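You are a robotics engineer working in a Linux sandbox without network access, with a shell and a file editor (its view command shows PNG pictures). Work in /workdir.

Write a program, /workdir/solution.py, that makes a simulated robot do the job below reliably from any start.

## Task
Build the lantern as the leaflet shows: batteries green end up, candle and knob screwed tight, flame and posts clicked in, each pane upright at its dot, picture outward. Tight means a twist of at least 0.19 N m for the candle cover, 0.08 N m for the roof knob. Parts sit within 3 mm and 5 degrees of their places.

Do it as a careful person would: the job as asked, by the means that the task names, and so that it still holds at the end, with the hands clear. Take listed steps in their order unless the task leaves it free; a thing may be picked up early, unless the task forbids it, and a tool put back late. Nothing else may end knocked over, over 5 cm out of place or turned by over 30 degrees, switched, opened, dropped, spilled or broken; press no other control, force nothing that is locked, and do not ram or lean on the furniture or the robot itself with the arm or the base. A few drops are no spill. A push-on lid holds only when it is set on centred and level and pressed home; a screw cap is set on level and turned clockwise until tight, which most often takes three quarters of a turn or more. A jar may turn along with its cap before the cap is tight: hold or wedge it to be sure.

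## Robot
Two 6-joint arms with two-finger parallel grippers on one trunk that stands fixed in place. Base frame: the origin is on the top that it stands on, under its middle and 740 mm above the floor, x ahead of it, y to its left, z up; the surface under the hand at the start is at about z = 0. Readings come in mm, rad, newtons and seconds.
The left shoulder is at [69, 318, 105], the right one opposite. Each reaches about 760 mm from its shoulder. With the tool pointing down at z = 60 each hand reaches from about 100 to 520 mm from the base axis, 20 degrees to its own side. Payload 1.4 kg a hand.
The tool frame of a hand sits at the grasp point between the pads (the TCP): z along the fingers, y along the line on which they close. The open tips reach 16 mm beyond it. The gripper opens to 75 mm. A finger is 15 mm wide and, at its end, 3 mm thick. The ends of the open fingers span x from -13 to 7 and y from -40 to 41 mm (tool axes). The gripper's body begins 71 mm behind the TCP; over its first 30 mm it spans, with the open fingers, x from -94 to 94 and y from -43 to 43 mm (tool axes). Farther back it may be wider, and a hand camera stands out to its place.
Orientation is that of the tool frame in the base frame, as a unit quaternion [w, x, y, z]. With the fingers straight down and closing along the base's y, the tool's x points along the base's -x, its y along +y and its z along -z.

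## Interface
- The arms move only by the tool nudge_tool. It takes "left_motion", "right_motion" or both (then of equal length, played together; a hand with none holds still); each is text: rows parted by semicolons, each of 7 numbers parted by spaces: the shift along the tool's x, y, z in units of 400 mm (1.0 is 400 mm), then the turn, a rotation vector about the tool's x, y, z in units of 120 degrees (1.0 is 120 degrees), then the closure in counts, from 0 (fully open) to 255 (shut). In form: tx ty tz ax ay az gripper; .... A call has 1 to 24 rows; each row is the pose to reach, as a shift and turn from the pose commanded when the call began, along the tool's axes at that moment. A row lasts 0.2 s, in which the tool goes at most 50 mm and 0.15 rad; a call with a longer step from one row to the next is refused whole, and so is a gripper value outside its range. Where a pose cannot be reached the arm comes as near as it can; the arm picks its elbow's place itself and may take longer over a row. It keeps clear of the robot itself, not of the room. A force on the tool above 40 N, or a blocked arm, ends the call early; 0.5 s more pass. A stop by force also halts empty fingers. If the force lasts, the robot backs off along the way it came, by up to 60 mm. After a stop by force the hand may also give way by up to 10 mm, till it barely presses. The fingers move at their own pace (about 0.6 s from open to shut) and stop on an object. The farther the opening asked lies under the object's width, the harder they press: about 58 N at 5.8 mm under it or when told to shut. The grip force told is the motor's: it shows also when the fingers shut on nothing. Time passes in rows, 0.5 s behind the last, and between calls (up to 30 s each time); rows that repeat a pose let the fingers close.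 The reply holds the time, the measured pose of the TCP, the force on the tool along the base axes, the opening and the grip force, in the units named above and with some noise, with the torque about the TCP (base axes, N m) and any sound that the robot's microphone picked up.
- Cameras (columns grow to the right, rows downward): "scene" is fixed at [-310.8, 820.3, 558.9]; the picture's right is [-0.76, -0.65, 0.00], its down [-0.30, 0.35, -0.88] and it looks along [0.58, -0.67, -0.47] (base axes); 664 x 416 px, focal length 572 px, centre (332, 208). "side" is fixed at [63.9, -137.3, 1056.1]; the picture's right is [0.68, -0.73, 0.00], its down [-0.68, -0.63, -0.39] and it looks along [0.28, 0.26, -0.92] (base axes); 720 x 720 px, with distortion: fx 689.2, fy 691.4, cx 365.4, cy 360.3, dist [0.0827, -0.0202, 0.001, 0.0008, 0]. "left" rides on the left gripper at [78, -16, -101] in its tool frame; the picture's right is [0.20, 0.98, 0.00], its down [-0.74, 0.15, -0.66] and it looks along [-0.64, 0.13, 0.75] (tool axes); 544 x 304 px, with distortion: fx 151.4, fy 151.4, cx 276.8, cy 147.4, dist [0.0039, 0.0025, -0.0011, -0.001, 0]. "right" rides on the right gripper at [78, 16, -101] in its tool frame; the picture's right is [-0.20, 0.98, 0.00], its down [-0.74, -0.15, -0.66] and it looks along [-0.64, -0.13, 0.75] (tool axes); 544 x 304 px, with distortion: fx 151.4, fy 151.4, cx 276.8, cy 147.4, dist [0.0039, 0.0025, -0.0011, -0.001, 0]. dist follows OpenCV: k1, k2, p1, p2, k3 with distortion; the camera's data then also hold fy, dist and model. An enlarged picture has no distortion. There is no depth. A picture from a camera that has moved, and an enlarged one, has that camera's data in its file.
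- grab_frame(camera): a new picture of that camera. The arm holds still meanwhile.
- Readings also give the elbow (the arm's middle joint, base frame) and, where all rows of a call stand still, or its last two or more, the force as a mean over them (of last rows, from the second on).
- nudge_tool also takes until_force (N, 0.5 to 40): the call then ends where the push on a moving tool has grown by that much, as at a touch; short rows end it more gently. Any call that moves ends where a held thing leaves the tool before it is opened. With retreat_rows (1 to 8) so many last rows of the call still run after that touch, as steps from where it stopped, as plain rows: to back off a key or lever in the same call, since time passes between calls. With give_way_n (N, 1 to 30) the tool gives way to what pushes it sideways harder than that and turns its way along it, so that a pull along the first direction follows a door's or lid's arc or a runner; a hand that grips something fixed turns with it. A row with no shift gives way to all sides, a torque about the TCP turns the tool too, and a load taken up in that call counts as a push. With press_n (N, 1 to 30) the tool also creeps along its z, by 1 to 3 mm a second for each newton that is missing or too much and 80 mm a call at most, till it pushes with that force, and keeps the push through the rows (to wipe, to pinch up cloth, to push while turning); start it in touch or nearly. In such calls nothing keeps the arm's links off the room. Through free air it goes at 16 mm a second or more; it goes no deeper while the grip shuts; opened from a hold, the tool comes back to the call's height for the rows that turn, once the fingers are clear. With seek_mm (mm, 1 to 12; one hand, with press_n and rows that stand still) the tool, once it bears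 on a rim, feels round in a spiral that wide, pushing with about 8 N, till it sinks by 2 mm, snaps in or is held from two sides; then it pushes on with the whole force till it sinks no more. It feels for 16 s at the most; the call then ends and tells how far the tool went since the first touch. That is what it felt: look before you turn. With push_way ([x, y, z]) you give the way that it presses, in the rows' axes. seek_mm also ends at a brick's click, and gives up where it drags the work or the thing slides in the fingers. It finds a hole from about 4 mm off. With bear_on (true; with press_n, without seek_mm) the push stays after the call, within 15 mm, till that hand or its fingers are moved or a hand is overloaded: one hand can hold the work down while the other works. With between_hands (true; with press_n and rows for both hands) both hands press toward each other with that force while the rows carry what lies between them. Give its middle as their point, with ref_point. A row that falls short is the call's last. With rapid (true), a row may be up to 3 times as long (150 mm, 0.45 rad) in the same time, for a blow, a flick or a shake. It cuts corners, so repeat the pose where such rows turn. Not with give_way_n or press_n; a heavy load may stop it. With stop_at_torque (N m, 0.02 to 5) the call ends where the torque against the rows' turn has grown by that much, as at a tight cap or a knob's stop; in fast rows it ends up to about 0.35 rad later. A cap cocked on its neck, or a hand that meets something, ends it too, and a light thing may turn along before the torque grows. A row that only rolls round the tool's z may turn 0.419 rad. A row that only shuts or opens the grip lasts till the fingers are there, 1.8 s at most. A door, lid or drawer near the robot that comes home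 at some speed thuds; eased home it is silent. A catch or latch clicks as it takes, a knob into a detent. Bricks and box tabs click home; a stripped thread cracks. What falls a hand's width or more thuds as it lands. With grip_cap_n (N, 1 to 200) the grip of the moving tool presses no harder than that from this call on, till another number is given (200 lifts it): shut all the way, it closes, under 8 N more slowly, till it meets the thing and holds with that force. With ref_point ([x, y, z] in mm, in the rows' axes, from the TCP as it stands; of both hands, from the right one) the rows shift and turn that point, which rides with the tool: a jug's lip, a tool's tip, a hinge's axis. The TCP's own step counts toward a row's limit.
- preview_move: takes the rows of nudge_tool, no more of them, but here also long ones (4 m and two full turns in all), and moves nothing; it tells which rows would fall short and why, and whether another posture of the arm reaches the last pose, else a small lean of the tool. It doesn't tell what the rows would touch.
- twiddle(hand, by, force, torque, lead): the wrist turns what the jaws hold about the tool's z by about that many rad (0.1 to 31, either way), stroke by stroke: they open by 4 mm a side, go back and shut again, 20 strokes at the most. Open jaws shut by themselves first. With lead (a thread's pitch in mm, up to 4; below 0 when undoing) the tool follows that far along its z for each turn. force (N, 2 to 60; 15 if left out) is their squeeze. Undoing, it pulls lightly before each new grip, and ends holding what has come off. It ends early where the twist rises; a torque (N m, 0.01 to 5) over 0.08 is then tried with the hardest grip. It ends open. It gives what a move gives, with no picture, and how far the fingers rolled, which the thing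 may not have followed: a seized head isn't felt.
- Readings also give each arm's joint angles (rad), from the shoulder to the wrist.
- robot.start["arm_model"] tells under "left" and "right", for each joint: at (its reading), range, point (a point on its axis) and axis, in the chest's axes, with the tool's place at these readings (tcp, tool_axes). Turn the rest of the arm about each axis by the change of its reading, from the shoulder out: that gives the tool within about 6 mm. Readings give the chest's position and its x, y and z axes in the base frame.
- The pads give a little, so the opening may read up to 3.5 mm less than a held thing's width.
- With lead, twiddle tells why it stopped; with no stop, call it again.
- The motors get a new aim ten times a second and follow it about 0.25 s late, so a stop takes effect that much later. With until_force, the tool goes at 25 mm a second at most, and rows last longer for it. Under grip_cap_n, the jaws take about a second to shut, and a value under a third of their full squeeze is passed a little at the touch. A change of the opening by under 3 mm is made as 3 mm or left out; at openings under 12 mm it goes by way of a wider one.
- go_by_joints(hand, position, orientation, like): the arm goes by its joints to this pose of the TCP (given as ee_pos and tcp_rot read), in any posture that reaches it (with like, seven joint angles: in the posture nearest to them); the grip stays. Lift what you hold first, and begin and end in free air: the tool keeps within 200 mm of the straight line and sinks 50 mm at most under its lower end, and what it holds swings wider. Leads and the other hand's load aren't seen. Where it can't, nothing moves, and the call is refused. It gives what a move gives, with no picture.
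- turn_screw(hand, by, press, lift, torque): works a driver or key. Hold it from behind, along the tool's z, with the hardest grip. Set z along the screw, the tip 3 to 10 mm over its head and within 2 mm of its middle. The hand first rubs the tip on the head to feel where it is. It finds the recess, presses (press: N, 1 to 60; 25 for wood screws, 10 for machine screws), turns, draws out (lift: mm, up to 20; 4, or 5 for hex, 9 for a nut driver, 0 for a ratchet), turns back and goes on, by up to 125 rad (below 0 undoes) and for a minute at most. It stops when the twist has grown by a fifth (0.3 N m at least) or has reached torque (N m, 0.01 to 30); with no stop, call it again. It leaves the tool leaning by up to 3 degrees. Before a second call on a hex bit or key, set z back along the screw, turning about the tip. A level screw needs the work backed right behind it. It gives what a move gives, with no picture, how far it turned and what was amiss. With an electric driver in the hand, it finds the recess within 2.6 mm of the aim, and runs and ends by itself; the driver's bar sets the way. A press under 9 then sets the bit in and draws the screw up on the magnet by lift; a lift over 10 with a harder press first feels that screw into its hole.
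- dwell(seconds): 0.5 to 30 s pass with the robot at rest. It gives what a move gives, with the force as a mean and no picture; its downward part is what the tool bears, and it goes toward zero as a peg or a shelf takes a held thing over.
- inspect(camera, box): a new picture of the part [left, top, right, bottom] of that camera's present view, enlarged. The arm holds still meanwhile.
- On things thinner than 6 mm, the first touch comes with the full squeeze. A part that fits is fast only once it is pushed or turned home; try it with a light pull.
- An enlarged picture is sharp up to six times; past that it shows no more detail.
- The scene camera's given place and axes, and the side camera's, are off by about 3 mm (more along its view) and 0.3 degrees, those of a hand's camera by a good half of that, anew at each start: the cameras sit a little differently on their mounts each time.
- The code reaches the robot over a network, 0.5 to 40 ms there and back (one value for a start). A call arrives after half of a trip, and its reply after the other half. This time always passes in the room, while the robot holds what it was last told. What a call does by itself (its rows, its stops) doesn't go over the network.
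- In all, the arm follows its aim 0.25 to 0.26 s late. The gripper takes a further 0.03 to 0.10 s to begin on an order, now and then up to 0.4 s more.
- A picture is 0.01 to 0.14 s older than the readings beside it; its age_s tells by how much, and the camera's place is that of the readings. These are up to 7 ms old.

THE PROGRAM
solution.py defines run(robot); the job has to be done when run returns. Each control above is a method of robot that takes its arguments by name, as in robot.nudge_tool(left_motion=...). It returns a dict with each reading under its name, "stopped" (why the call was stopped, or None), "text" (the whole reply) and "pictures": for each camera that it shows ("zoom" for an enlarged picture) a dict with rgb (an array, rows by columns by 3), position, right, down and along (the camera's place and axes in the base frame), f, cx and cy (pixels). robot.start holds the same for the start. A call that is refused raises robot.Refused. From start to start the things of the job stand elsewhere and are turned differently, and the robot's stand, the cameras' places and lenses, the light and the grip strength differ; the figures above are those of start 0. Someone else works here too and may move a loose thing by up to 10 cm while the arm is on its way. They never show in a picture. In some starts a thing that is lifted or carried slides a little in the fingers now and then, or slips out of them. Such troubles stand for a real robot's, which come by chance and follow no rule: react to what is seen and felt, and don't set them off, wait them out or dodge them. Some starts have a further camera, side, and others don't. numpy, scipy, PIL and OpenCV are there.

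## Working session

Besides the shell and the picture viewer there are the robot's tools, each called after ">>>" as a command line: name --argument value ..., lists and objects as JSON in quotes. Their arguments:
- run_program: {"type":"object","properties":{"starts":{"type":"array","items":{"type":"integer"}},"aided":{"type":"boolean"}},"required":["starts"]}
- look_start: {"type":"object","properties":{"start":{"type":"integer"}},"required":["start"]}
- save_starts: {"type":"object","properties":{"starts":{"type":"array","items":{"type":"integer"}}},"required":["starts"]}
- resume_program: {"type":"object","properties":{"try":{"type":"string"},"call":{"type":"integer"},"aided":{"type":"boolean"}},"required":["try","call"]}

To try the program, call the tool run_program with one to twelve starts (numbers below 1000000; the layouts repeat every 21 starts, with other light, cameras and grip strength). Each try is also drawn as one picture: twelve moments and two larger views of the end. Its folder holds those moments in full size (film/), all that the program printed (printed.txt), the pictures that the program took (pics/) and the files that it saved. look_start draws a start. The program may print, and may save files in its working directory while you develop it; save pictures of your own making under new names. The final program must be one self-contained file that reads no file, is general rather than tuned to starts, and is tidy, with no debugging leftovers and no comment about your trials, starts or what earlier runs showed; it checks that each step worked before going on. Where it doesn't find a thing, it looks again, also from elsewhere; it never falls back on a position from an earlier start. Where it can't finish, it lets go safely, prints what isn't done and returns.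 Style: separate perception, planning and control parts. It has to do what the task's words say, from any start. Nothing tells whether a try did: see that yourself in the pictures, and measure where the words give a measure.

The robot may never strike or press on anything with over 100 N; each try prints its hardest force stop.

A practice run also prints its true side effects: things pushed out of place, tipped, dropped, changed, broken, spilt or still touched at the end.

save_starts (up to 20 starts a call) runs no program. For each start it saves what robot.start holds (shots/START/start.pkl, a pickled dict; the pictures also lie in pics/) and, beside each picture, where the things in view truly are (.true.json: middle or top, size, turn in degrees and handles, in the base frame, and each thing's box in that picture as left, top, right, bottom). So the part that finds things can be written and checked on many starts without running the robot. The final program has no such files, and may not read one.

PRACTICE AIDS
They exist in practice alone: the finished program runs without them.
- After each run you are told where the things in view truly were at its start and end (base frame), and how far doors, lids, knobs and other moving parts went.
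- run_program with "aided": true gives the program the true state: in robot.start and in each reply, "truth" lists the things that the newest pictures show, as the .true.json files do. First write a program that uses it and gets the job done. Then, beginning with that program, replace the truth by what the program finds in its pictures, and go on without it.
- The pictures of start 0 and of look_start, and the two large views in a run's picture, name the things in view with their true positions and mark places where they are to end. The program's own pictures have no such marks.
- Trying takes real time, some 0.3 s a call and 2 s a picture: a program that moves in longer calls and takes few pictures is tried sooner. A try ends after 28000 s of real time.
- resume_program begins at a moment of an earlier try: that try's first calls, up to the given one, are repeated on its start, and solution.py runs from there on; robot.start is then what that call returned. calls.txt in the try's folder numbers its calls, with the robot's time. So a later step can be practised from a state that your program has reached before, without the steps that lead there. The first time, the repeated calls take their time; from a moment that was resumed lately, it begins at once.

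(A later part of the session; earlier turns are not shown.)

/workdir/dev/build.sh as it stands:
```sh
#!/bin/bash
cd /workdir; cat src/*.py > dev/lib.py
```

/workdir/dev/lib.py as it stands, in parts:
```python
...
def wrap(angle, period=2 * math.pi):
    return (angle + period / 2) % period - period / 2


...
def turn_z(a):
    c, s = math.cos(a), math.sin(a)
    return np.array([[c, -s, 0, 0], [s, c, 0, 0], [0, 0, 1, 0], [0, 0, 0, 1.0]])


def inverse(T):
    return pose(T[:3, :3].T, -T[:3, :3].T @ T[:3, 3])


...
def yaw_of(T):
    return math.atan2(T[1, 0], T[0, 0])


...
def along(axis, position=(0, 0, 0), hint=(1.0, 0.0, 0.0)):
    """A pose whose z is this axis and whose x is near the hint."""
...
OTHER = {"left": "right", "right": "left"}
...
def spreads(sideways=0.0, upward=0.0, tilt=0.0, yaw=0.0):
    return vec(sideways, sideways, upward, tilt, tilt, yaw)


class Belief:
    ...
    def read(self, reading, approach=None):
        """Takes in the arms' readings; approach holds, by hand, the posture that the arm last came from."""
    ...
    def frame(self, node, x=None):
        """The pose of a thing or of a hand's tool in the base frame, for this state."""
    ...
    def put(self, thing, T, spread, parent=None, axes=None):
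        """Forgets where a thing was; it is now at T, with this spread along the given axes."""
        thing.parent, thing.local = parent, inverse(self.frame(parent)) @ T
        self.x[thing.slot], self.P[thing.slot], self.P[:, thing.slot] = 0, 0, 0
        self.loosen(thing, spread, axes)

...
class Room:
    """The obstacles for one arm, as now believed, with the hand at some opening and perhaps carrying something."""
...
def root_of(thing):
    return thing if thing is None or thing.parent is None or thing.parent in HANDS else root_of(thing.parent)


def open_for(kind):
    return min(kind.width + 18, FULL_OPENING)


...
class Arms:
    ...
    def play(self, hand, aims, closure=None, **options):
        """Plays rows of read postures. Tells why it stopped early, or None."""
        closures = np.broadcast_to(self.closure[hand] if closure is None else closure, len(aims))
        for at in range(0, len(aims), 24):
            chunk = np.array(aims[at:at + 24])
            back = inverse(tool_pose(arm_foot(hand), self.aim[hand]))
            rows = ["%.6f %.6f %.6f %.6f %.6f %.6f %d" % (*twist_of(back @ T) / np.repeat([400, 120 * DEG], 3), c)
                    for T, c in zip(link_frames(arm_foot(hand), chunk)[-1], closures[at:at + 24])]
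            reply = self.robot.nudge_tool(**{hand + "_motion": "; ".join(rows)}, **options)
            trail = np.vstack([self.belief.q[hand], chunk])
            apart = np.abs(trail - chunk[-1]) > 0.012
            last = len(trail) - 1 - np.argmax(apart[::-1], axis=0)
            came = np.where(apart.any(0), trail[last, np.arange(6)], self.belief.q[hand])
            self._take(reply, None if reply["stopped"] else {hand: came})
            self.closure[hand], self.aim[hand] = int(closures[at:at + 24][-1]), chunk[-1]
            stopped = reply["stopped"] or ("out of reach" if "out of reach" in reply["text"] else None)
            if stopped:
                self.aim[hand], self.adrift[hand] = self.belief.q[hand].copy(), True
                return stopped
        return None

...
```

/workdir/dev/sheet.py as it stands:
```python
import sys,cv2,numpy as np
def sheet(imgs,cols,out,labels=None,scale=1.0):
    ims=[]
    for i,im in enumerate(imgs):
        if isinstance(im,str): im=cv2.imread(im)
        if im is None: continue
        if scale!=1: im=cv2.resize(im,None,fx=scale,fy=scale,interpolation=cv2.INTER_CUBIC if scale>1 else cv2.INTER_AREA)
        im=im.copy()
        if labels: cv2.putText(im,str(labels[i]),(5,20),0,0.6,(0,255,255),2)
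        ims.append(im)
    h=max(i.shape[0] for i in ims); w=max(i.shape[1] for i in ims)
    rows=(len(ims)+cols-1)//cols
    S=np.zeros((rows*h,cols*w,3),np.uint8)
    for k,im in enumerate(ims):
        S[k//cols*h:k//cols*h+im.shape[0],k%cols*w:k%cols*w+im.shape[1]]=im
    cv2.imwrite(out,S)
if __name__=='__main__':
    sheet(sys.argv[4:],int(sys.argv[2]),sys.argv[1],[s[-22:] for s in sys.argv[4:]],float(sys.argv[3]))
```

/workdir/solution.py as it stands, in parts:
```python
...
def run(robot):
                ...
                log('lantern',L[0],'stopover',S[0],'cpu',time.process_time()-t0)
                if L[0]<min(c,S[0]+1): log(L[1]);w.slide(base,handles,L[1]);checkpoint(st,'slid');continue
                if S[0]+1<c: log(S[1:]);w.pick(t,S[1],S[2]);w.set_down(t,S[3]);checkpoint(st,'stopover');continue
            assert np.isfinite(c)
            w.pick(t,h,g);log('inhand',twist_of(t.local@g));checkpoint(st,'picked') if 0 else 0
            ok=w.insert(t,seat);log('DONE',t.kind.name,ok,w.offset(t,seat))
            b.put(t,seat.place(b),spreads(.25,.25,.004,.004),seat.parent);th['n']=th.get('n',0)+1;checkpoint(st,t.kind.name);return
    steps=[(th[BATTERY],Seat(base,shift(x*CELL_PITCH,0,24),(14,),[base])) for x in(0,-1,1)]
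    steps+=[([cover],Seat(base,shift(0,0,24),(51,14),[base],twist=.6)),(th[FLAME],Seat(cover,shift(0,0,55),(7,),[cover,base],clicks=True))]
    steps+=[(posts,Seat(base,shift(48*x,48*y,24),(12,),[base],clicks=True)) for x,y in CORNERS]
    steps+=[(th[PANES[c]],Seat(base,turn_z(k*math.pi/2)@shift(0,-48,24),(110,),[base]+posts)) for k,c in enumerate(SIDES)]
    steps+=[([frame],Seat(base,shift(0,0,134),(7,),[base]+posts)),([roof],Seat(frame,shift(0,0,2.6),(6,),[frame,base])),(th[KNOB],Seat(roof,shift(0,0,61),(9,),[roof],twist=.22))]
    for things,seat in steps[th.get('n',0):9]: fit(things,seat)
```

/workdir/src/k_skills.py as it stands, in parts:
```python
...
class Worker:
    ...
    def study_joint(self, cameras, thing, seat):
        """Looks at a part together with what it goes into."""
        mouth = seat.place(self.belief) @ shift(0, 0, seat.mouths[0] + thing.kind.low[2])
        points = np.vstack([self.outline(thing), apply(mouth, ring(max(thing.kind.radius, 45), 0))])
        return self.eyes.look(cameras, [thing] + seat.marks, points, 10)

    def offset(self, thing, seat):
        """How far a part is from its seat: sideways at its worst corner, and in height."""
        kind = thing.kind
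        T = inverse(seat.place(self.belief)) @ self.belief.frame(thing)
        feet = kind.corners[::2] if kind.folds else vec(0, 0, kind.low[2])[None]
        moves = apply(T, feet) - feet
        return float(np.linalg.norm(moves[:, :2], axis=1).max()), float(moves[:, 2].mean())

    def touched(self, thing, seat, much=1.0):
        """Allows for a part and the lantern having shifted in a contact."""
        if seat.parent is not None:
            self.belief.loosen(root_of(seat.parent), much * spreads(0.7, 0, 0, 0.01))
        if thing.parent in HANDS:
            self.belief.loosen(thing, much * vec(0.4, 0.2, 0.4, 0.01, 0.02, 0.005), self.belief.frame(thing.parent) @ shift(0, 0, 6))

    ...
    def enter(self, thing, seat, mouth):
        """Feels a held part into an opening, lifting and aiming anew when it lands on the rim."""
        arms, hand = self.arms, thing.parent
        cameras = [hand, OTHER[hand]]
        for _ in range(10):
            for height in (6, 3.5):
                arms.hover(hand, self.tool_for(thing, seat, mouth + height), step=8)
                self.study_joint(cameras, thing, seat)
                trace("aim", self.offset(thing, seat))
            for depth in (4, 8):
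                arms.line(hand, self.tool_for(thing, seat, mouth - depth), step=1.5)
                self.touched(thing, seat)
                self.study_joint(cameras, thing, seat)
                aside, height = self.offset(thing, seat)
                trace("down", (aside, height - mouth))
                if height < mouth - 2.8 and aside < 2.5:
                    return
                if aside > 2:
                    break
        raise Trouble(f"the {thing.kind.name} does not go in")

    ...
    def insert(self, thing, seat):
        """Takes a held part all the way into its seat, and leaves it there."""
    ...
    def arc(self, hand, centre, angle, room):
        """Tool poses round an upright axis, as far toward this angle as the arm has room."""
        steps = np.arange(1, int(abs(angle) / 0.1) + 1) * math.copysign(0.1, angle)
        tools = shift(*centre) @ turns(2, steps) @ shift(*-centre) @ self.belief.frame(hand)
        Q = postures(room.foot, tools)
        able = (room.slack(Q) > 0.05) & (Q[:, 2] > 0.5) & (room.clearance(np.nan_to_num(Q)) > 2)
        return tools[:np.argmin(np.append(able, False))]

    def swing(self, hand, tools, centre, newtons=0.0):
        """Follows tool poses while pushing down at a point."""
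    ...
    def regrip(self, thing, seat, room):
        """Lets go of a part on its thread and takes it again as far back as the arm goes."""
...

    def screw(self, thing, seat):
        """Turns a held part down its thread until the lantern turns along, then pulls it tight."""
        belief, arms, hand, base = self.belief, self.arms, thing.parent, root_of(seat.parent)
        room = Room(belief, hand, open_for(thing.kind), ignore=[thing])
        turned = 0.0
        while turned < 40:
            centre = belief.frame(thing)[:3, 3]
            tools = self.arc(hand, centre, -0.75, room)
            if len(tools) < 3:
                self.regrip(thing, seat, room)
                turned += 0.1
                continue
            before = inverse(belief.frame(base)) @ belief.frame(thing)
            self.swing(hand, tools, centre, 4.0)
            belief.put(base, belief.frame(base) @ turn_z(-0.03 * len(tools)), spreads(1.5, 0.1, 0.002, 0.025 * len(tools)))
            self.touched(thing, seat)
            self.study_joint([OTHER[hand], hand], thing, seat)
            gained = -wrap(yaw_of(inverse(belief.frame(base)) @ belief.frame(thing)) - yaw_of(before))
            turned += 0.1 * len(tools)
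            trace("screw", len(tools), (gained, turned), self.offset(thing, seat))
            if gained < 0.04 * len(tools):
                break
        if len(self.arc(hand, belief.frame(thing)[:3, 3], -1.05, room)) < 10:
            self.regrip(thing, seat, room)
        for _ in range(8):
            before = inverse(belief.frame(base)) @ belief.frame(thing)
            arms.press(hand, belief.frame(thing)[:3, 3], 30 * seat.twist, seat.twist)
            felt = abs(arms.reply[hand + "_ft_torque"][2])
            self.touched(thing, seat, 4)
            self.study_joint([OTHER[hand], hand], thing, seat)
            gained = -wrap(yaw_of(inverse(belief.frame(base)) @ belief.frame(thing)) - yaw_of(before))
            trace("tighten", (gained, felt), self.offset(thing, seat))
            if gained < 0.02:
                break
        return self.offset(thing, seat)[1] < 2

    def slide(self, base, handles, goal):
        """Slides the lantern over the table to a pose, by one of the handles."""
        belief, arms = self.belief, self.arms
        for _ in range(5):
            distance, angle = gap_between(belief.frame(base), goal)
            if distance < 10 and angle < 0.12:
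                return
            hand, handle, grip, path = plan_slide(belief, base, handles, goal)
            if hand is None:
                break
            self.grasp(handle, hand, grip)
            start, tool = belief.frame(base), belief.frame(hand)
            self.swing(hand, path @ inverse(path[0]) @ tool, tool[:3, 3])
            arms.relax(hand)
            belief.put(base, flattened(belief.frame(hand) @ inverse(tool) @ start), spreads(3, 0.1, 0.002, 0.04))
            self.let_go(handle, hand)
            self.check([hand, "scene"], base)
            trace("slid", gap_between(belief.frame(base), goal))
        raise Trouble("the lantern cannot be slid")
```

>>> resume_program --try "011_start0" --call 45 --aided true

```text
start 0: the program crashed; ended at 326 s after 362 calls; force stops 0; side effects: lantern flame is still touched; picture: runs/020_start0/film.png
truly, at the start (base frame, mm): lantern base middle [221.0, 150.0, 19.0], turned -102.0 degrees; battery middle [282.0, -222.0, 25.0], turned -90.0 degrees; battery middle [339.0, 188.0, 25.0], turned -105.0 degrees; battery middle [167.0, 41.0, 25.0], turned -52.0 degrees; giraffe pane middle [173.0, 376.0, 60.0], turned -118.0 degrees; fish pane middle [304.0, 443.0, 60.0], turned -118.0 degrees; flower pane middle [234.0, 480.0, 60.0], turned -118.0 degrees; butterfly pane middle [248.0, 337.0, 60.0], turned -118.0 degrees; top frame middle [469.0, -102.0, 22.0], turned -74.0 degrees; lantern roof middle [475.0, 148.0, 35.0], turned -83.0 degrees; candle cover middle [103.0, -57.0, 31.0], turned -174.0 degrees; flame tip middle [330.0, -76.0, 6.0], turned 18.0 degrees; lantern post middle [463.0, 445.0, 71.0], turned -114.0 degrees; lantern post middle [443.0, 397.0, 71.0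], turned -114.0 degrees; lantern post middle [422.0, 350.0, 71.0], turned -114.0 degrees; lantern post middle [401.0, 302.0, 71.0], turned -114.0 degrees
truly, at the end (base frame, mm): lantern base middle [238.0, 148.0, 19.0], turned -138.0 degrees; battery middle [225.0, 137.0, 49.0], turned -56.0 degrees; battery middle [250.0, 159.0, 49.0], turned 140.0 degrees; battery middle [238.0, 148.0, 49.0], turned -62.0 degrees; giraffe pane middle [173.0, 376.0, 60.0], turned -118.0 degrees; fish pane middle [304.0, 443.0, 60.0], turned -118.0 degrees; flower pane middle [234.0, 480.0, 60.0], turned -118.0 degrees; butterfly pane middle [248.0, 337.0, 60.0], turned -118.0 degrees; top frame middle [469.0, -102.0, 22.0], turned -74.0 degrees; lantern roof middle [475.0, 148.0, 35.0], turned -83.0 degrees; candle cover middle [238.0, 148.0, 55.0], turned 20.0 degrees; flame tip middle [239.0, 143.0, 104.0], turned 176.0 degrees; lantern post middle [463.0, 445.0, 71.0], turned -114.0 degrees; lantern post middle [443.0, 397.0, 71.0], turned -114.0 degrees; lantern post middle [422.0, 350.0, 71.0], turned -114.0 degrees; lantern post middle [401.0, 302.0, 71.0], turned -114.0 degrees
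Traceback (most recent call last):
  File "solution.py", line 36, in run
    for things,seat in steps[th.get('n',0):9]: fit(things,seat)
                                               ~~~^^^^^^^^^^^^^
  File "solution.py", line 29, in fit
    ok=w.insert(t,seat);log('DONE',t.kind.name,ok,w.offset(t,seat))
  File "/workdir/dev/lib.py", line 1861, in insert
    self.enter(thing, seat, mouth)
    ~~~~~~~~~~^^^^^^^^^^^^^^^^^^^^
  File "/workdir/dev/lib.py", line 1828, in enter
    raise Trouble(f"the {thing.kind.name} does not go in")
lib.Trouble: the flame does not go in
```

```bash
cd /workdir && cat > dev/lt <<'E'
#!/bin/bash
# traces only of a run (default last): lt [run] [width]
d=${1:-$(ls -d /workdir/runs/* | tail -1)}; [ -d "$d" ] || d=$(ls -d /workdir/runs/$1* | tail -1)
grep -v '^  [cv][0-9]' $d/log.txt | sed 's/  */ /g' | cut -c1-${2:-150} | awk '/^ (aim|down|lower|push|screw|tighten)/{printf "%s",$0;n=1;next}{if(n)print "";n=0;print}END{print ""}'
E
chmod +x dev/lt; dev/lt; grep -i -m5 'sound\|click\|thud' runs/020_start0/log.txt | cut -c1-400
```

```text
RESUMED 011_start0 45
plan battery 0.06091300334445722 left 11.999999999999988 [-2.69 0.72 52.29]
inhand [-0.72 -0. -1.11 -0.01 -0. 0. ]
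 aim [ 0.98 21.48] aim [ 0.27 17.65] down [ 0.67 -3.74] push 3 [ 0.63 -0.19] False
DONE battery True (0.25709008394865474, -0.3551209574272722)
=== CP 79 t78 real33 cpu1 battery
plan battery 0.8154513141445265 left 0.0 [-0.26 -0.97 52.69]
inhand [ 0.21 0.01 0.85 -0. -0. -0. ]
 aim [ 0.43 21.59] aim [ 0.64 19.27] down [ 0.85 -2.61] down [ 0.32 -7.05] push 3 [0.3 1.34] False push 8 [ 0.28 -0.29] False
DONE battery True (0.27713954352375425, -0.5148426661413921)
=== CP 120 t108 real68 cpu3 battery
plan battery 0.5680259049783017 right 42.0 [ 0. -6.56 49.79]
inhand [-0.08 -0.02 -0.01 0. -0.01 -0. ]
 aim [ 2.01 19.54] aim [ 1.84 16.02] down [ 0.56 -1.3 ] down [ 0.56 -6.03] push 3 [ 0.44 -0.12] False
DONE battery True (0.29846451816923925, -0.2988035618771649)
=== CP 158 t140 real105 cpu4 battery
plan candle cover 0.11855652011360164 left 9.999999999999464 [ 0. -3.62 51.28]
inhand [-0.08 0.03 -0.75 0. 0.01 -0. ]
 aim [ 0.45 56.21] aim [ 0.63 54.06] down [ 0.95 -4.64] aim [ 0.49 20.54] aim [ 0.67 18.32] down [ 0.48 -3.26] screw 7 [0.69 0.7 ] [0.12 4.6 ] screw 7 [0.69 1.4 ] [0.09 4.33] screw 7 [0.69 2.1 ] [0.12 3.95] screw 7 [0.68 2.9 ] [0.14 3.6 ] screw 7 [0.67 3.6 ] [0.19 3.22] screw 7 [0.67 4.3 ] [0.11 2.97] screw 7 [0.68 5. ] [0.11 2.7 ] screw 7 [0.69 5.7 ] [0.1 2.4] screw 5 [0.48 6.2 ] [0.07 2.13] screw 7 [0.68 7. ] [0.13 1.71] screw 7 [0.69 7.7 ] [0.13 1.41] screw 7 [0.67 8.4 ] [0.06 1.14] screw 7 [0.69 9.1 ] [0.12 0.84] screw 7 [0.57 9.8 ] [0.08 0.6 ] screw 5 [ 0.01 10.3 ] [0.09 0.64] tighten [0.02 0.31] [0.09 0.42]
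DONE candle cover True (0.0517282017515823, 0.5471462089036501)
=== CP 278 t247 real254 cpu8 candle cover
plan flame 6.614269664299071 left 76.0000000000143 [12.45 0. 18.93]
lantern 7.114269664299071 stopover 10.060478454889575 cpu 0.8442136350000009
inhand [-0.67 -0.01 0.78 -0. 0. 0. ]
 aim [ 1.34 15.37] aim [ 0.79 12.3 ] down [0.07 0.12] down [ 0.09 -0.38] aim [0.49 9.65] aim [ 0.66 10.28] down [0.12 0.16] down [ 0.08 -0.18] aim [0.66 8. ] aim [ 1.54 11.97] down [2.67 0.35] aim [ 0.42 14.89] aim [ 0.59 14.02] down [0.26 0.08] down [ 0.07 -0.27] aim [ 0.97 11.54] aim [ 1.47 11.58] down [0.08 0.28] down [ 0.16 -0.16] aim [ 0.93 11. ] aim [ 0.63 11. ] down [2.32 0.12] aim [ 0.4 12.76] aim [ 0.12 10.96] down [0.29 0.18] down [ 0.26 -0.37] aim [0.57 9.65] aim [ 1.28 11.24] down [0.14 0.59] down [ 0.18 -0.23] aim [ 0.87 14.72] aim [ 0.95 13.41] down [ 0.23 -0.17] down [ 0.11 -0.42] aim [ 1.21 12.16] aim [ 0.38 11.88] down [5.01 0.33]
```

```bash
cd /workdir && dev/lg 170 | awk '/^ c2[3-7][0-9] /' | tail -16; dev/lg 200 | grep -A14 'c31[0-2] ' | head -20; ls runs/020_start0/dbg | sed -n '150,175p' | tr '\n' ' '
```

```text
 c246 t220.3 left rows7 pos [215.0, 148.3, 75.2] F [2.9, -2.1, 4.9] M [0.51, 0.14, 0.09] w 56.9 58.2 
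 c249 t222.3 left rows7 pos [215.4, 151.2, 74.7] F [3.1, -1.1, 4.2] M [0.18, 0.13, 0.07] w 56.9 57.9 
 c252 t224.4 left rows7 pos [217.3, 153.7, 73.9] F [-0.5, 1.9, 3.5] M [-0.14, -0.2, 0.04] w 56.9 58.2 
 c255 t226.6 left rows7 pos [221.0, 154.5, 73.6] F [-1.7, -0.3, 1.6] M [-0.06, 0.04, 0.26] w 56.9 57.6 
 c258 t228.2 left rows5 pos [221.9, 155.6, 73.3] F [-2.4, 2.4, 2.3] M [-0.35, -0.01, 0.18] w 56.9 58.1 
 c261 t229.1 left rows1 pos [222.0, 155.8, 73.8] F [-0.2, 0.2, -0.5] M [-0.04, 0.02, -0.1] w 56.9 58.3 
 c264 t230.2 left rows1 pos [222.3, 155.7, 73.6] F [0.3, 0.2, -0.5] M [-0.03, -0.02, -0.01] w 74.9 0.1 
 c265 t235.6 left rows24 pos [216.4, 150.1, 73.8] F [-0.9, 1.6, 0.4] M [-0.02, -0.01, -0.04] w 74.9 0.1 
 c266 t239.3 left rows16 pos [221.9, 148.5, 73.6] F [-1.9, 3.1, -1.3] M [-0.08, 0.02, -0.06] w 74.9 0.0 
 c269 t240.2 left rows1 pos [221.8, 148.8, 73.9] F [0.1, 1.0, -0.7] M [0.01, 0.01, 0.01] w 74.9 0.1 
 c270 t241.6 left rows1 pos [221.9, 148.0, 74.5] F [-0.4, 0.6, -0.6] M [-0.06, -0.1, -0.03] w 56.6 57.8 
 c271 t243.3 left rows6 pos [221.4, 147.7, 73.2] F [-0.8, 0.9, 15.9] M [-0.2, -0.36, 0.31] w 56.6 57.9 
 c274 t244.6 left rows3 pos [223.1, 147.8, 74.4] F [1.3, -1.7, 1.9] M [-0.16, -0.03, 0.07] w 56.6 58.1 
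 c275 t245.6 left rows1 pos [222.1, 147.5, 73.4] F [0.9, -0.2, 0.5] M [-0.02, 0.03, 0.01] w 66.6 0.0 
 c276 t247.2 left rows5 pos [222.9, 148.6, 113.5] F [-1.9, 0.5, -3.0] M [-0.06, -0.01, 0.01] w 66.6 0.0 
 c279 t251.5 right rows14 pos [262.8, -300.0, 330.0] F [1.0, 2.6, -2.5] M [0.0, -0.04, -0.06] w 22.9 0.1 
 c312 t282.1 left rows1 pos [206.8, 151.6, 105.7] F [-0.9, -1.6, 0.0] M [-0.02, 0.06, -0.01] w 11.0 58.8 
 v0313_144 left f519 flame:0.55 candle cover:1.00 n [20, 28, 0] chi 1.6
 v0314_145 right f572 flame:0.85 candle cover:0.92 base:0.97 n [26, 95, 70] chi 11.9
 aim [ 0.66 10.28]
 c315 t283.9 left rows5 pos [207.9, 150.9, 102.2] F [-1.1, 0.5, 3.1] M [0.01, 0.05, 0.03] w 11.0 58.1 
 v0316_146 left f539 candle cover:0.96 n [4, 28, 0] chi 1.2
 v0317_147 right f569 flame:0.64 candle cover:0.97 base:1.00 n [25, 87, 74] chi 1.0
 down [0.12 0.16]
 c318 t285.8 left rows6 pos [209.2, 149.6, 101.3] F [-1.6, 1.6, 3.5] M [0.02, 0.01, 0.03] w 11.0 58.5 
 v0319_148 left f539 candle cover:1.00 n [4, 28, 0] chi 6.6
 v0320_149 right f565 flame:0.58 candle cover:0.95 base:1.00 n [24, 86, 75] chi 1.1
 down [ 0.08 -0.18]
 c321 t286.7 left rows1 pos [209.5, 150.5, 104.0] F [0.9, 0.0, -4.2] M [-0.05, 0.02, -0.01] w 11.0 57.7 
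 v0322_150 left f532 flame:0.62 candle cover:0.96 n [13, 28, 0] chi 4.9
 v0323_151 right f569 flame:0.80 candle cover:0.89 base:1.00 n [25, 90, 72] chi 20.4
0322_150.jpg 0323_151.jpg 0325_152.jpg 0326_153.jpg 0328_154.jpg 0329_155.jpg 0331_156.jpg 0332_157.jpg 0334_158.jpg 0335_159.jpg 0337_160.jpg 0338_161.jpg 0340_162.jpg 0341_163.jpg 0343_164.jpg 0344_165.jpg 0346_166.jpg 0347_167.jpg 0349_168.jpg 0350_169.jpg 0352_170.jpg 0353_171.jpg 0355_172.jpg 0356_173.jpg 0358_174.jpg 0359_175.jpg 
```

```bash
cd /workdir && python3 dev/sheet.py view/a.jpg 2 0.8 runs/020_start0/dbg/03{19_148,20_149,22_150,23_151}.jpg
```

```text
(no output)
```

View /workdir/view/a.jpg

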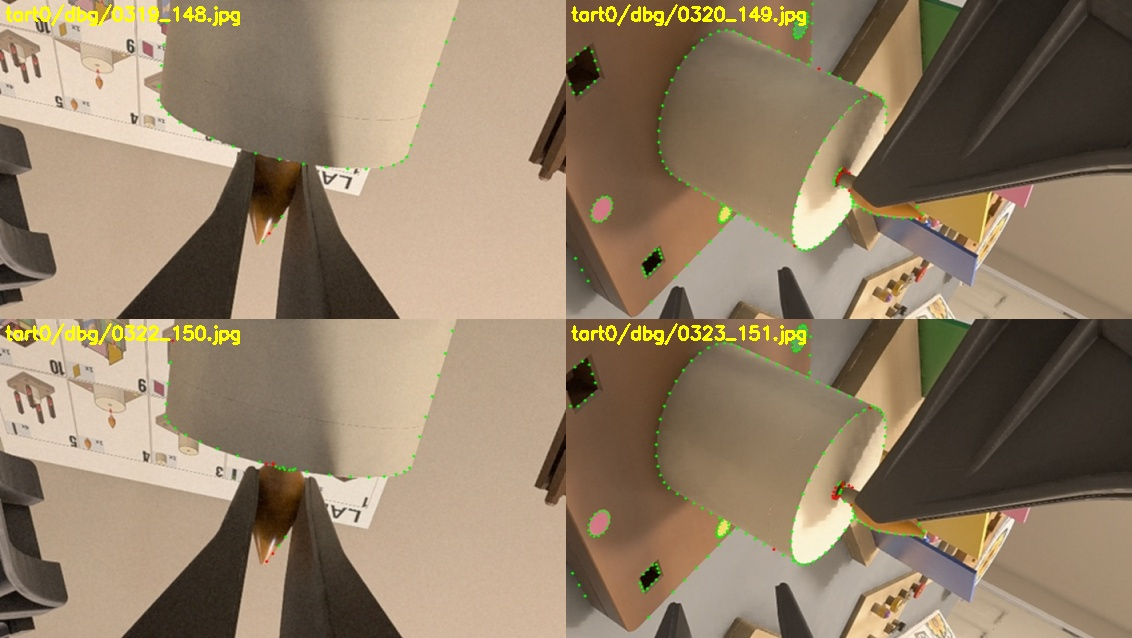

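```bash
cd /workdir && sed 's/  */ /g; s/nudge_tool //' runs/018_start0/log.txt | grep -v '^ v' | tail -62 | awk '/^ c/{match($0,/F \[[^]]*\] M \[[^]]*\]/);f=substr($0,RSTART,RLENGTH);next}{print substr($0,1,6),f,substr($0,index($0,"[(["),90)}' | cut -c1-170
```

```text
back 3  back 3.2
=== CP F [0.8, -0.1, -0.6] M [0.07, 0.09, 0.0] === CP 217 t236 real74 cpu1 nearly
turned F [1.2, -3.8, 2.7] M [0.32, 0.07, 0.14] [([221.0, 151.0, 19.0], -121.0), ([221.0, 151.0, 56.0], 52.0)]
turned F [0.6, -1.0, 0.9] M [-0.04, 0.02, 0.16] [([223.0, 150.0, 19.0], -133.0), ([223.0, 150.0, 56.0], 36.0)]
turned F [2.1, -3.8, 2.7] M [0.41, 0.15, 0.17] [([223.0, 150.0, 19.0], -146.0), ([223.0, 150.0, 56.0], 19.0)]
turned F [3.7, -1.7, 2.4] M [0.06, 0.19, 0.15] [([223.0, 150.0, 19.0], -161.0), ([223.0, 150.0, 56.0], 3.0)]
turned F [1.2, -3.5, 2.2] M [0.09, 0.07, 0.21] [([223.0, 149.0, 19.0], -176.0), ([223.0, 149.0, 56.0], -14.0)]
turned F [3.1, -2.5, 1.3] M [0.04, 0.05, 0.19] [([224.0, 150.0, 19.0], 168.0), ([224.0, 150.0, 56.0], -30.0)]
turned F [1.3, -0.3, 0.4] M [-0.05, 0.05, 0.18] [([226.0, 151.0, 19.0], 154.0), ([226.0, 151.0, 56.0], -45.0)]
turned F [0.3, 0.3, 0.1] M [0.05, -0.02, 0.14] [([226.0, 151.0, 19.0], 138.0), ([226.0, 151.0, 56.0], -61.0)]
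turned F [3.4, -1.5, 2.7] M [0.14, 0.1, 0.2] [([227.0, 151.0, 19.0], 122.0), ([227.0, 151.0, 56.0], -77.0)]
height F [0.9, -0.1, -0.2] M [0.03, 0.07, -0.03] height (6.707568371231418, 0.641522463506212)
back 2 F [1.0, 0.6, -0.6] M [0.03, -0.06, 0.02] back 2.5
=== CP F [-0.8, 0.5, -0.3] M [-0.11, 0.04, 0.0] === CP 245 t257 real111 cpu2 stop
6 0.2  F [-0.9, 1.3, 4.6] M [-0.06, -0.05, 0.11] [([225.0, 146.0, 19.0], 121.0), ([225.0, 146.0, 55.0], -78.0)]
6 0.3  F [0.4, 0.2, 6.6] M [0.02, 0.09, 0.22] [([225.0, 146.0, 19.0], 121.0), ([225.0, 146.0, 55.0], -78.0)]
6 0.3  F [-0.1, 0.3, 4.6] M [-0.14, -0.02, 0.24] [([225.0, 146.0, 19.0], 121.0), ([226.0, 146.0, 56.0], -78.0)]
10 0.3 F [-1.4, 1.5, 7.2] M [-0.21, -0.29, 0.27] [([226.0, 146.0, 19.0], 121.0), ([226.0, 146.0, 55.0], -79.0)]
10 0.4 F [-0.7, 0.1, 9.2] M [-0.17, -0.15, 0.29] [([226.0, 146.0, 19.0], 121.0), ([226.0, 146.0, 55.0], -79.0)]
10 0.4 F [-1.4, 0.4, 9.0] M [-0.17, -0.25, 0.27] [([226.0, 146.0, 19.0], 120.0), ([226.0, 146.0, 55.0], -80.0)]
10 0.5 F [-0.1, 0.6, 8.8] M [0.12, 0.05, 0.25] [([226.0, 146.0, 19.0], 120.0), ([226.0, 146.0, 55.0], -81.0)]
15 0.5 F [0.9, 0.5, 15.0] M [-0.01, 0.07, 0.28] [([226.0, 146.0, 19.0], 120.0), ([226.0, 146.0, 55.0], -82.0)]
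15 0.6 F [0.2, 1.8, 15.0] M [0.0, 0.1, 0.31] [([226.0, 146.0, 19.0], 120.0), ([226.0, 146.0, 55.0], -83.0)]
15 0.8 F [-0.3, 0.0, 14.8] M [0.05, 0.13, 0.32] [([226.0, 145.0, 19.0], 120.0), ([226.0, 145.0, 55.0], -85.0)]
20 0.8 F [0.8, 1.6, 19.0] M [-0.25, -0.09, 0.37] [([226.0, 145.0, 19.0], 119.0), ([226.0, 145.0, 55.0], -87.0)]
20 1.0 F [0.7, 2.8, 19.3] M [-0.3, -0.15, 0.36] [([226.0, 145.0, 19.0], 119.0), ([226.0, 144.0, 55.0], -90.0)]
25 1.3 F [0.4, 1.1, 21.3] M [0.06, -0.11, 0.69] [([226.0, 144.0, 19.0], 116.0), ([226.0, 144.0, 55.0], -94.0)]
25 1.6 F [0.3, 0.4, 21.9] M [0.26, -0.1, 0.68] [([226.0, 142.0, 19.0], 111.0), ([226.0, 142.0, 55.0], -99.0)]
```

```bash
cd /workdir && cat > dev/ed.py <<'E'
def sub(p,a,b,n=1):
    p='/workdir/'+p;s=open(p).read();assert a in s,(p,a);open(p,'w').write(s.replace(a,b,n))
def between(p,a,b,new):
    """replace from the start of a up to (not including) b; b=None: to the end"""
    p='/workdir/'+p;s=open(p).read();i=s.index(a);j=len(s) if b is None else s.index(b,i+1);open(p,'w').write(s[:i]+new+s[j:])
E
python3 - <<'E'
import sys;sys.path.insert(0,'/workdir/dev')
from ed import *
between('src/k_skills.py','    def screw(','    def slide(','''    def screw(self, thing, seat):
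        """Turns a held part down its thread until it stands still under the seat's twist.

        The hand's push holds the lantern on the table, so the twist stays below what turns the lantern along.
        """
        belief, hand, base = self.belief, thing.parent, root_of(seat.parent)
        room = Room(belief, hand, open_for(thing.kind), ignore=[thing])
        newtons, span, turned = 4.0, 0.75, 0.0
        while turned < 40 and newtons < 32:
            centre = belief.frame(thing)[:3, 3]
            tools = self.arc(hand, centre, -span, room)
            stroke = 0.1 * len(tools)
            turned += stroke + 0.1
            if len(tools) < 2:
                self.regrip(thing, seat, room)
                continue
            before = inverse(belief.frame(base)) @ belief.frame(thing)
            self.swing(hand, tools, centre, newtons)
            felt = self.arms.reply[hand + "_ft_torque"][2]
            belief.put(base, belief.frame(base) @ turn_z(-0.3 * stroke), spreads(1.5, 0.1, 0.002, 0.3 * stroke))
            self.touched(thing, seat)
            self.study_joint([OTHER[hand], hand], thing, seat)
            gained = -wrap(yaw_of(inverse(belief.frame(base)) @ belief.frame(thing)) - yaw_of(before))
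            height = self.offset(thing, seat)[1]
            trace("screw", (stroke, gained, felt, height))
            if gained < 0.25 * stroke:
                if felt >= seat.twist:
                    return height < 2
                newtons, span = max(newtons + 4, 45 * seat.twist - 2), 0.25
            elif height < 1.1 or gained < 0.7 * stroke:
                newtons, span = max(newtons, 45 * seat.twist - 2), 0.25
        return False

''')
sub('src/k_skills.py','''                if height < mouth - 2.8 and aside < 2.5:
                    return
''','''                if height < mouth - 2.8 and aside < 2.5 or seat.clicks and depth == 8 and aside < 0.6:
                    return
''')
sub('solution.py','twist=.6','twist=.38');sub('solution.py','twist=.22','twist=.16')
E
dev/build.sh; echo "020_start0 278" > dev/resume.txt
```

```text
(no output)
```

>>> resume_program --try "020_start0" --call 278 --aided true

```text
start 0: the program crashed; ended at 537 s after 440 calls; force stops 0; side effects: lantern post is still touched; picture: runs/021_start0/film.png
truly, at the start (base frame, mm): lantern base middle [221.0, 150.0, 19.0], turned -102.0 degrees; battery middle [282.0, -222.0, 25.0], turned -90.0 degrees; battery middle [339.0, 188.0, 25.0], turned -105.0 degrees; battery middle [167.0, 41.0, 25.0], turned -52.0 degrees; giraffe pane middle [173.0, 376.0, 60.0], turned -118.0 degrees; fish pane middle [304.0, 443.0, 60.0], turned -118.0 degrees; flower pane middle [234.0, 480.0, 60.0], turned -118.0 degrees; butterfly pane middle [248.0, 337.0, 60.0], turned -118.0 degrees; top frame middle [469.0, -102.0, 22.0], turned -74.0 degrees; lantern roof middle [475.0, 148.0, 35.0], turned -83.0 degrees; candle cover middle [103.0, -57.0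, 31.0], turned -174.0 degrees; flame tip middle [330.0, -76.0, 6.0], turned 18.0 degrees; lantern post middle [463.0, 445.0, 71.0], turned -114.0 degrees; lantern post middle [443.0, 397.0, 71.0], turned -114.0 degrees; lantern post middle [422.0, 350.0, 71.0], turned -114.0 degrees; lantern post middle [401.0, 302.0, 71.0], turned -114.0 degrees
truly, at the end (base frame, mm): lantern base middle [230.0, 148.0, 19.0], turned -108.0 degrees; battery middle [225.0, 133.0, 49.0], turned -19.0 degrees; battery middle [235.0, 165.0, 49.0], turned 177.0 degrees; battery middle [230.0, 149.0, 49.0], turned -28.0 degrees; giraffe pane middle [173.0, 376.0, 60.0], turned -118.0 degrees; fish pane middle [304.0, 443.0, 60.0], turned -118.0 degrees; flower pane middle [234.0, 480.0, 60.0], turned -118.0 degrees; butterfly pane middle [248.0, 337.0, 60.0], turned -118.0 degrees; top frame middle [469.0, -102.0, 22.0], turned -74.0 degrees; lantern roof middle [475.0, 148.0, 35.0], turned -82.0 degrees; candle cover middle [230.0, 148.0, 56.0], turned 17.0 degrees; flame tip middle [230.0, 148.0, 97.0], turned 174.0 degrees; lantern post middle [243.0, 214.0, 88.0], turned 130.0 degrees; lantern post middle [362.0, 61.0, 8.0], turned -53.0 degrees; lantern post middle [232.0, 79.0, 88.0], turned -140.0 degrees; lantern post middle [164.0, 156.0, 88.0], turned -142.0 degrees
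Traceback (most recent call last):
  File "solution.py", line 36, in run
    for things,seat in steps[th.get('n',0):9]: fit(things,seat)
                                               ~~~^^^^^^^^^^^^^
  File "solution.py", line 29, in fit
    ok=w.insert(t,seat);log('DONE',t.kind.name,ok,w.offset(t,seat))
  File "/workdir/dev/lib.py", line 1861, in insert
    self.enter(thing, seat, mouth)
    ~~~~~~~~~~^^^^^^^^^^^^^^^^^^^^
  File "/workdir/dev/lib.py", line 1828, in enter
    raise Trouble(f"the {thing.kind.name} does not go in")
lib.Trouble: the post does not go in
```

```bash
cd /workdir && dev/lt; dev/lg 330 | grep -i 'sound\|click\|thud\|STOP\|heard' | head
```

```text
RESUMED 020_start0 278
plan flame 6.614269664299071 left 76.0000000000143 [12.45 0. 18.93]
lantern 7.114269664299071 stopover 10.060478454889575 cpu 1.162270296
inhand [-1.38 0. 1.38 0. -0. -0. ]
 aim [ 0.73 13.37] aim [ 0.74 10.11] down [0.32 0.08] down [ 0.1 -0.61] push 10 [0.8 1.11] False push 18 [ 2.81 -1.27] False push 26 [ 2.98 -4.07] False push 33 [ 2.11 -3.27] False
DONE flame False (0.05782327212144626, 0.2711715534930586)
=== CP 328 t297 real225 cpu4 flame
plan post 0.08013702731477372 left 11.999999999999988 [ 0. -3.74 101.15]
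inhand [ 0.95 0.11 -1.58 0.01 -0.02 -0. ]
 aim [ 0.88 17.08] aim [ 0.74 15.37] down [ 0.06 -0.83] down [ 0.44 -1.56] push 10 [ 0.39 10.29] False push 18 [0.53 9.76] False push 26 [1.74 8.23] False push 33 [1.98 8.06] False
DONE post False (0.15352722700787116, 2.336484314970993)
=== CP 374 t333 real278 cpu6 post
plan post 0.11838706984772758 left 21.999999999999996 [ -0. -4.23 100.46]
inhand [-0.63 0.04 -0.92 0. -0.02 -0. ]
 aim [ 2.15 20.33] aim [ 0.75 15.83] down [ 1.12 -0.92] down [ 1.37 -1.76] aim [ 2.09 16.63] aim [ 1.29 16.65] down [ 0.94 -1.05] down [ 1.24 -1.9 ] aim [ 1.9 17.37] aim [ 1.31 17.42] down [ 2.07 -1.55] aim [ 1.04 17.11] aim [ 1.04 17. ] down [ 0.68 -0.93] down [ 1.06 -1.89] aim [ 1.44 16.6 ] aim [ 0.96 16.54] down [ 0.85 -1.81] down [ 0.78 -1.99] aim [ 1.51 16.88] aim [ 0.68 15.34] down [ 0.58 -1.78] down [ 0.65 -1.78] aim [ 1.25 17.59] aim [ 1.3 17.61] down [ 0.4 -1.71] down [ 0.43 -2.21] push 10 [0.75 9.51] False push 18 [1.54 9.04] False push 26 [2.45 4.84] False push 33 [2.94 4.03] False
DONE post False (0.06828985319171242, 2.778031944558681)
=== CP 489 t401 real381 cpu11 post
plan post 0.1462959970331523 left 21.999999999999996 [ 0. -4.23 100.46]
inhand [-0.53 0.02 -0.5 -0.01 -0.02 0. ]
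 aim [ 2.26 17.98] aim [ 0.91 14.88] down [ 1.2 -0.55] down [ 1.63 -0.28] aim [ 2.08 17.82] aim [ 0.98 17.52] down [ 1.19 -0.36] down [ 1. -0.43] aim [ 2.66 16.08] aim [ 0.88 16.48] down [ 1.32 -0.06] down [ 1.35 -0.18] aim [ 0.44 17.5 ] aim [ 1.6 17.38] down [ 1.72 -0.24] down [ 1.82 -0.41] aim [ 0.47 17.69] aim [ 1.55 17.63] down [ 0.55 -0.37] down [ 0.54 -0.5 ] push 10 [ 0.59 10.65] False push 18 [ 0.19 10.15] False push 26 [4.2 6.08] False push 33 [4.35 5.76] False
DONE post False (2.344151721537777e-13, -7.105427357601002e-15)
=== CP 584 t461 real472 cpu16 post
plan post 0.2935126977137037 left 32.0 [ 4.59 0. 81.68]
inhand [ 1.96 0.04 1.36 -0.01 -0.02 0. ]
 aim [ 1.62 17.15] aim [ 0.89 15.37] down [ 0.53 -0.47] down [ 0.81 -0.56] aim [ 0.52 16.45] aim [ 0.94 16.47] down [ 0.74 -0.37] down [ 1.44 -0.54] aim [ 1.34 16.53] aim [ 0.71 16.55] down [ 0.7 -0.35] down [ 1.21 -0.39] aim [ 0.82 18.46] aim [ 0.64 17.9 ] down [ 0.75 -0.4 ] down [ 1.84 -0.64] aim [ 1.97 15.59] aim [ 1.73 15.38] down [ 2.77 -0.15] aim [ 1.1 16.41] aim [ 1.64 16.84] down [ 1.4 -0.34] down [ 2.14 -0.59] aim [ 0.6 17.79] aim [ 0.62 17.98] down [ 0.77 -0.29] down [ 1.37 -0.42] aim [ 1.75 16.15] aim [ 1.07 16.09] down [ 0.65 -0.16] down [ 1.43 -0.31] aim [ 0.72 16.82] aim [ 1.54 16.83] down [ 0.47 -0.11] down [ 0.74 -0.34] aim [ 1.08 15.75] aim [ 0.72 16.33] down [ 0.87 -0.17] down [ 1.65 -0.28]
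lantern 7.114269664299071 stopover 10.060478454889575 cpu 1.162270296
 c316 t288.4 left rows7 pos [206.3, 145.7, 90.7] F [0.3, -1.3, 17.2] M [0.04, -0.37, 0.06] w 11.0 57.8 left hand out of reach, approached as far as the arm can: row 3 (row 3: the arm would meet the robot's body; short by 3.0 mm and 0.017 rad) | heard: snap
```

```bash
cd /workdir && dev/lg 200 | awk '/^ [cv]0?3(5[5-9]|6|7[0-4])/' ; ls runs/021_start0/dbg | grep '^03[4-7]' | tr '\n' ' '
```

```text
 v0355_039 left f297 post:0.81 base:0.10 n [51, 100] chi 0.0
 v0356_040 right f380 post:1.00 base:0.13 n [35, 47] chi 0.6
 c357 t323.2 left rows4 pos [155.0, 155.6, 134.7] F [-0.2, -0.4, 14.2] M [0.22, 0.08, 0.02] w 15.2 57.9 
 c358 t324.5 left rows4 pos [155.1, 155.9, 134.7] F [-0.5, -0.3, 12.3] M [0.15, -0.03, 0.01] w 15.2 57.9 
 v0359_041 left f298 post:0.83 base:0.10 n [48, 99] chi 0.0
 v0360_042 right f380 post:1.00 base:0.17 n [35, 47] chi 0.3
 c361 t326.1 left rows4 pos [154.8, 156.4, 133.6] F [-0.2, 0.2, 16.7] M [0.13, -0.1, 0.0] w 15.2 57.7 
 v0362_043 left f301 post:0.81 base:0.12 n [48, 99] chi 0.0
 v0363_044 right f386 post:1.00 base:0.09 n [35, 46] chi 1.2
 c364 t327.6 left rows4 pos [154.1, 157.4, 130.9] F [-0.8, -0.9, 23.8] M [0.16, -0.18, 0.05] w 15.2 58.1 
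 v0365_045 left f306 post:0.83 base:0.20 n [47, 94] chi 0.0
 v0366_046 right f392 post:1.00 base:0.30 n [32, 50] chi 4.4
 c367 t329.2 left rows4 pos [153.6, 157.7, 130.4] F [-1.5, 0.5, 29.3] M [0.17, -0.23, -0.02] w 15.2 58.2 
 v0368_047 left f306 post:0.83 base:0.22 n [47, 94] chi 0.1
 v0369_048 right f392 post:1.00 base:0.26 n [32, 47] chi 3.8
 c370 t330.7 left rows4 pos [154.8, 155.1, 135.2] F [3.2, -0.7, 6.8] M [0.1, 0.01, -0.08] w 15.2 58.1 
 c371 t331.6 left rows1 pos [154.9, 155.9, 134.5] F [0.1, -1.1, 2.8] M [0.03, 0.01, 0.0] w 25.2 0.0 
 c372 t333.0 left rows4 pos [155.6, 155.3, 169.7] F [-0.3, -0.6, -2.1] M [0.0, -0.02, 0.0] w 25.2 0.0 
 v0373_049 left f375 post:0.77 base:0.11 n [65, 100] chi 11.2
 v0374_050 right f425 post:0.39 base:0.09 n [64, 45] chi 4.8
0340_030.jpg 0342_031.jpg 0344_032.jpg 0346_033.jpg 0347_034.jpg 0349_035.jpg 0350_036.jpg 0352_037.jpg 0353_038.jpg 0355_039.jpg 0356_040.jpg 0359_041.jpg 0360_042.jpg 0362_043.jpg 0363_044.jpg 0365_045.jpg 0366_046.jpg 0368_047.jpg 0369_048.jpg 0373_049.jpg 0374_050.jpg 0377_051.jpg 0379_052.jpg 
```

```bash
cd /workdir && python3 dev/sheet.py view/a.jpg 2 1.0 $(ls runs/021_start0/dbg/03{49,50,55,56,67,68}_*.jpg 2>/dev/null)
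```

```text
(no output)
```

View /workdir/view/a.jpg

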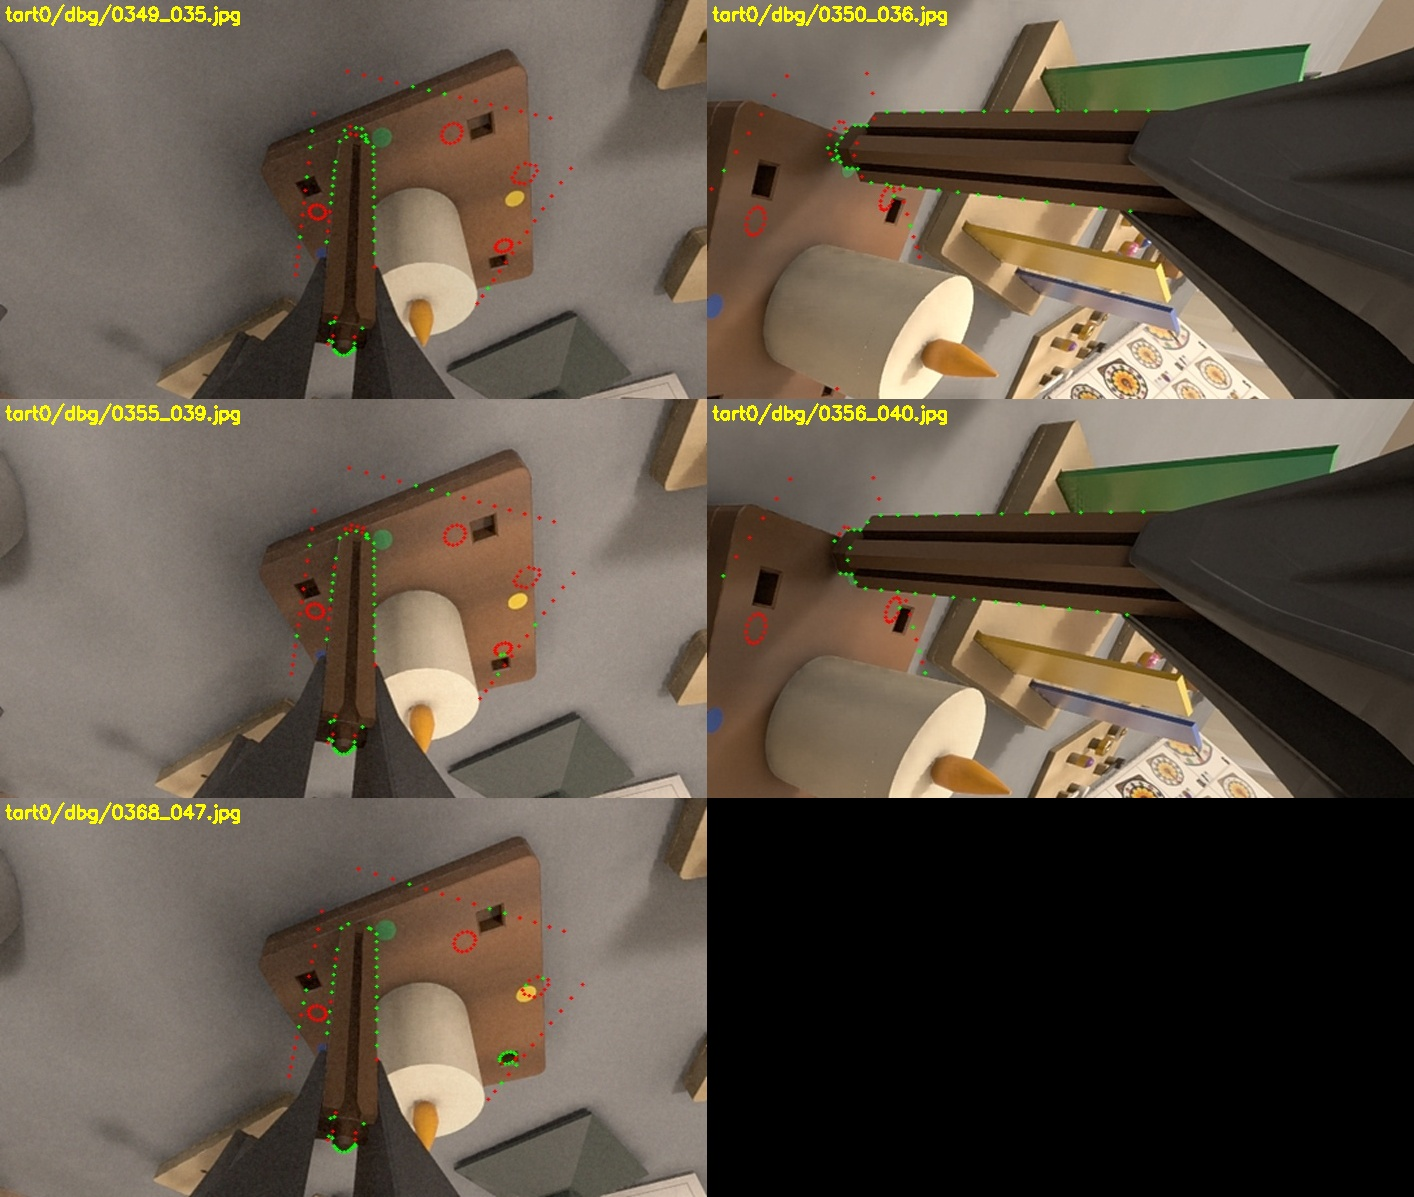

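```bash
cd /workdir && dev/lg 150 | awk '/^ [cv]0?3(0[89]|1|2|3[01])/' | head -30; python3 dev/sheet.py view/a.jpg 2 0.8 $(ls runs/021_start0/dbg/03{15,18,21,28}_*.jpg 2>/dev/null)
```

```text
 v0308_015 right f564 flame:0.71 candle cover:0.93 base:0.05 n [21, 84, 75] chi 7.9
 c309 t282.4 left rows3 pos [210.2, 148.2, 101.2] F [-1.9, 0.0, 4.1] M [0.01, 0.03, 0.04] w 11.0 57.8 
 c310 t284.4 left rows7 pos [208.8, 146.8, 97.5] F [0.3, 0.7, 8.9] M [0.05, -0.17, 0.04] w 11.0 58.0 
 v0311_016 left f584 candle cover:0.52 n [4, 29, 0] chi 3.6
 v0312_017 right f569 flame:0.35 candle cover:0.94 base:0.04 n [17, 79, 77] chi 3.8
 c313 t287.0 left rows8 pos [207.0, 145.8, 94.2] F [3.8, 2.8, 17.5] M [0.05, -0.1, -0.07] w 11.0 58.1 
 v0314_018 left f624 candle cover:0.38 n [4, 29, 0] chi 0.5
 v0315_019 right f568 flame:0.43 candle cover:0.95 base:0.05 n [14, 73, 76] chi 0.7
 c316 t288.4 left rows7 pos [206.3, 145.7, 90.7] F [0.3, -1.3, 17.2] M [0.04, -0.37, 0.06] w 11.0 57.8 left hand out of reach, approached as far as th
 v0317_020 left f634 candle cover:0.30 n [4, 30, 0] chi 0.6
 v0318_021 right f568 flame:0.45 candle cover:0.96 base:0.04 n [11, 70, 76] chi 1.1
 c319 t289.5 go_by_joints left rows1 pos [209.7, 147.4, 96.2] F [1.2, 0.2, -0.4] M [-0.02, -0.06, 0.03] w 11.0 58.1 
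 c320 t292.4 left rows20 pos [207.4, 146.2, 90.8] F [-1.4, -0.1, 17.9] M [0.06, -0.38, 0.04] w 11.0 57.9 left hand out of reach, approached as far as 
 v0321_022 left f625 candle cover:0.33 n [4, 30, 0] chi 0.6
 v0322_023 right f568 flame:0.67 candle cover:0.94 base:0.05 n [12, 70, 77] chi 0.3
 c323 t293.5 go_by_joints left rows1 pos [210.1, 147.4, 96.2] F [-1.3, -3.1, 2.2] M [0.06, -0.03, 0.05] w 11.0 58.1 
 c324 t294.2 left rows1 pos [210.5, 147.9, 96.1] F [-3.4, -0.9, 1.7] M [-0.02, 0.02, 0.09] w 11.0 57.5 
 c325 t295.2 left rows1 pos [210.1, 147.4, 96.1] F [0.5, -0.7, 0.8] M [0.02, -0.02, 0.01] w 22.1 0.1 
 c326 t296.7 left rows5 pos [211.4, 147.1, 139.3] F [1.2, -0.3, -1.1] M [-0.03, -0.01, 0.03] w 22.1 0.0 
 v0327_024 left f485 flame:0.97 candle cover:0.95 n [35, 43, 0] chi 2.5
 v0328_025 right f572 flame:0.78 candle cover:1.00 base:0.03 n [36, 88, 76] chi 0.9
 c329 t299.9 right rows12 pos [261.1, -300.0, 329.0] F [-0.2, -0.8, 1.6] M [0.02, 0.03, 0.05] w 22.9 0.0 
 c330 t303.4 left rows15 pos [398.8, 304.3, 155.8] F [-6.3, -1.6, -3.1] M [0.02, -0.03, 0.06] w 34.1 0.1 
 v0331_026 left f430 post:0.90 n [61] chi 0.6
```

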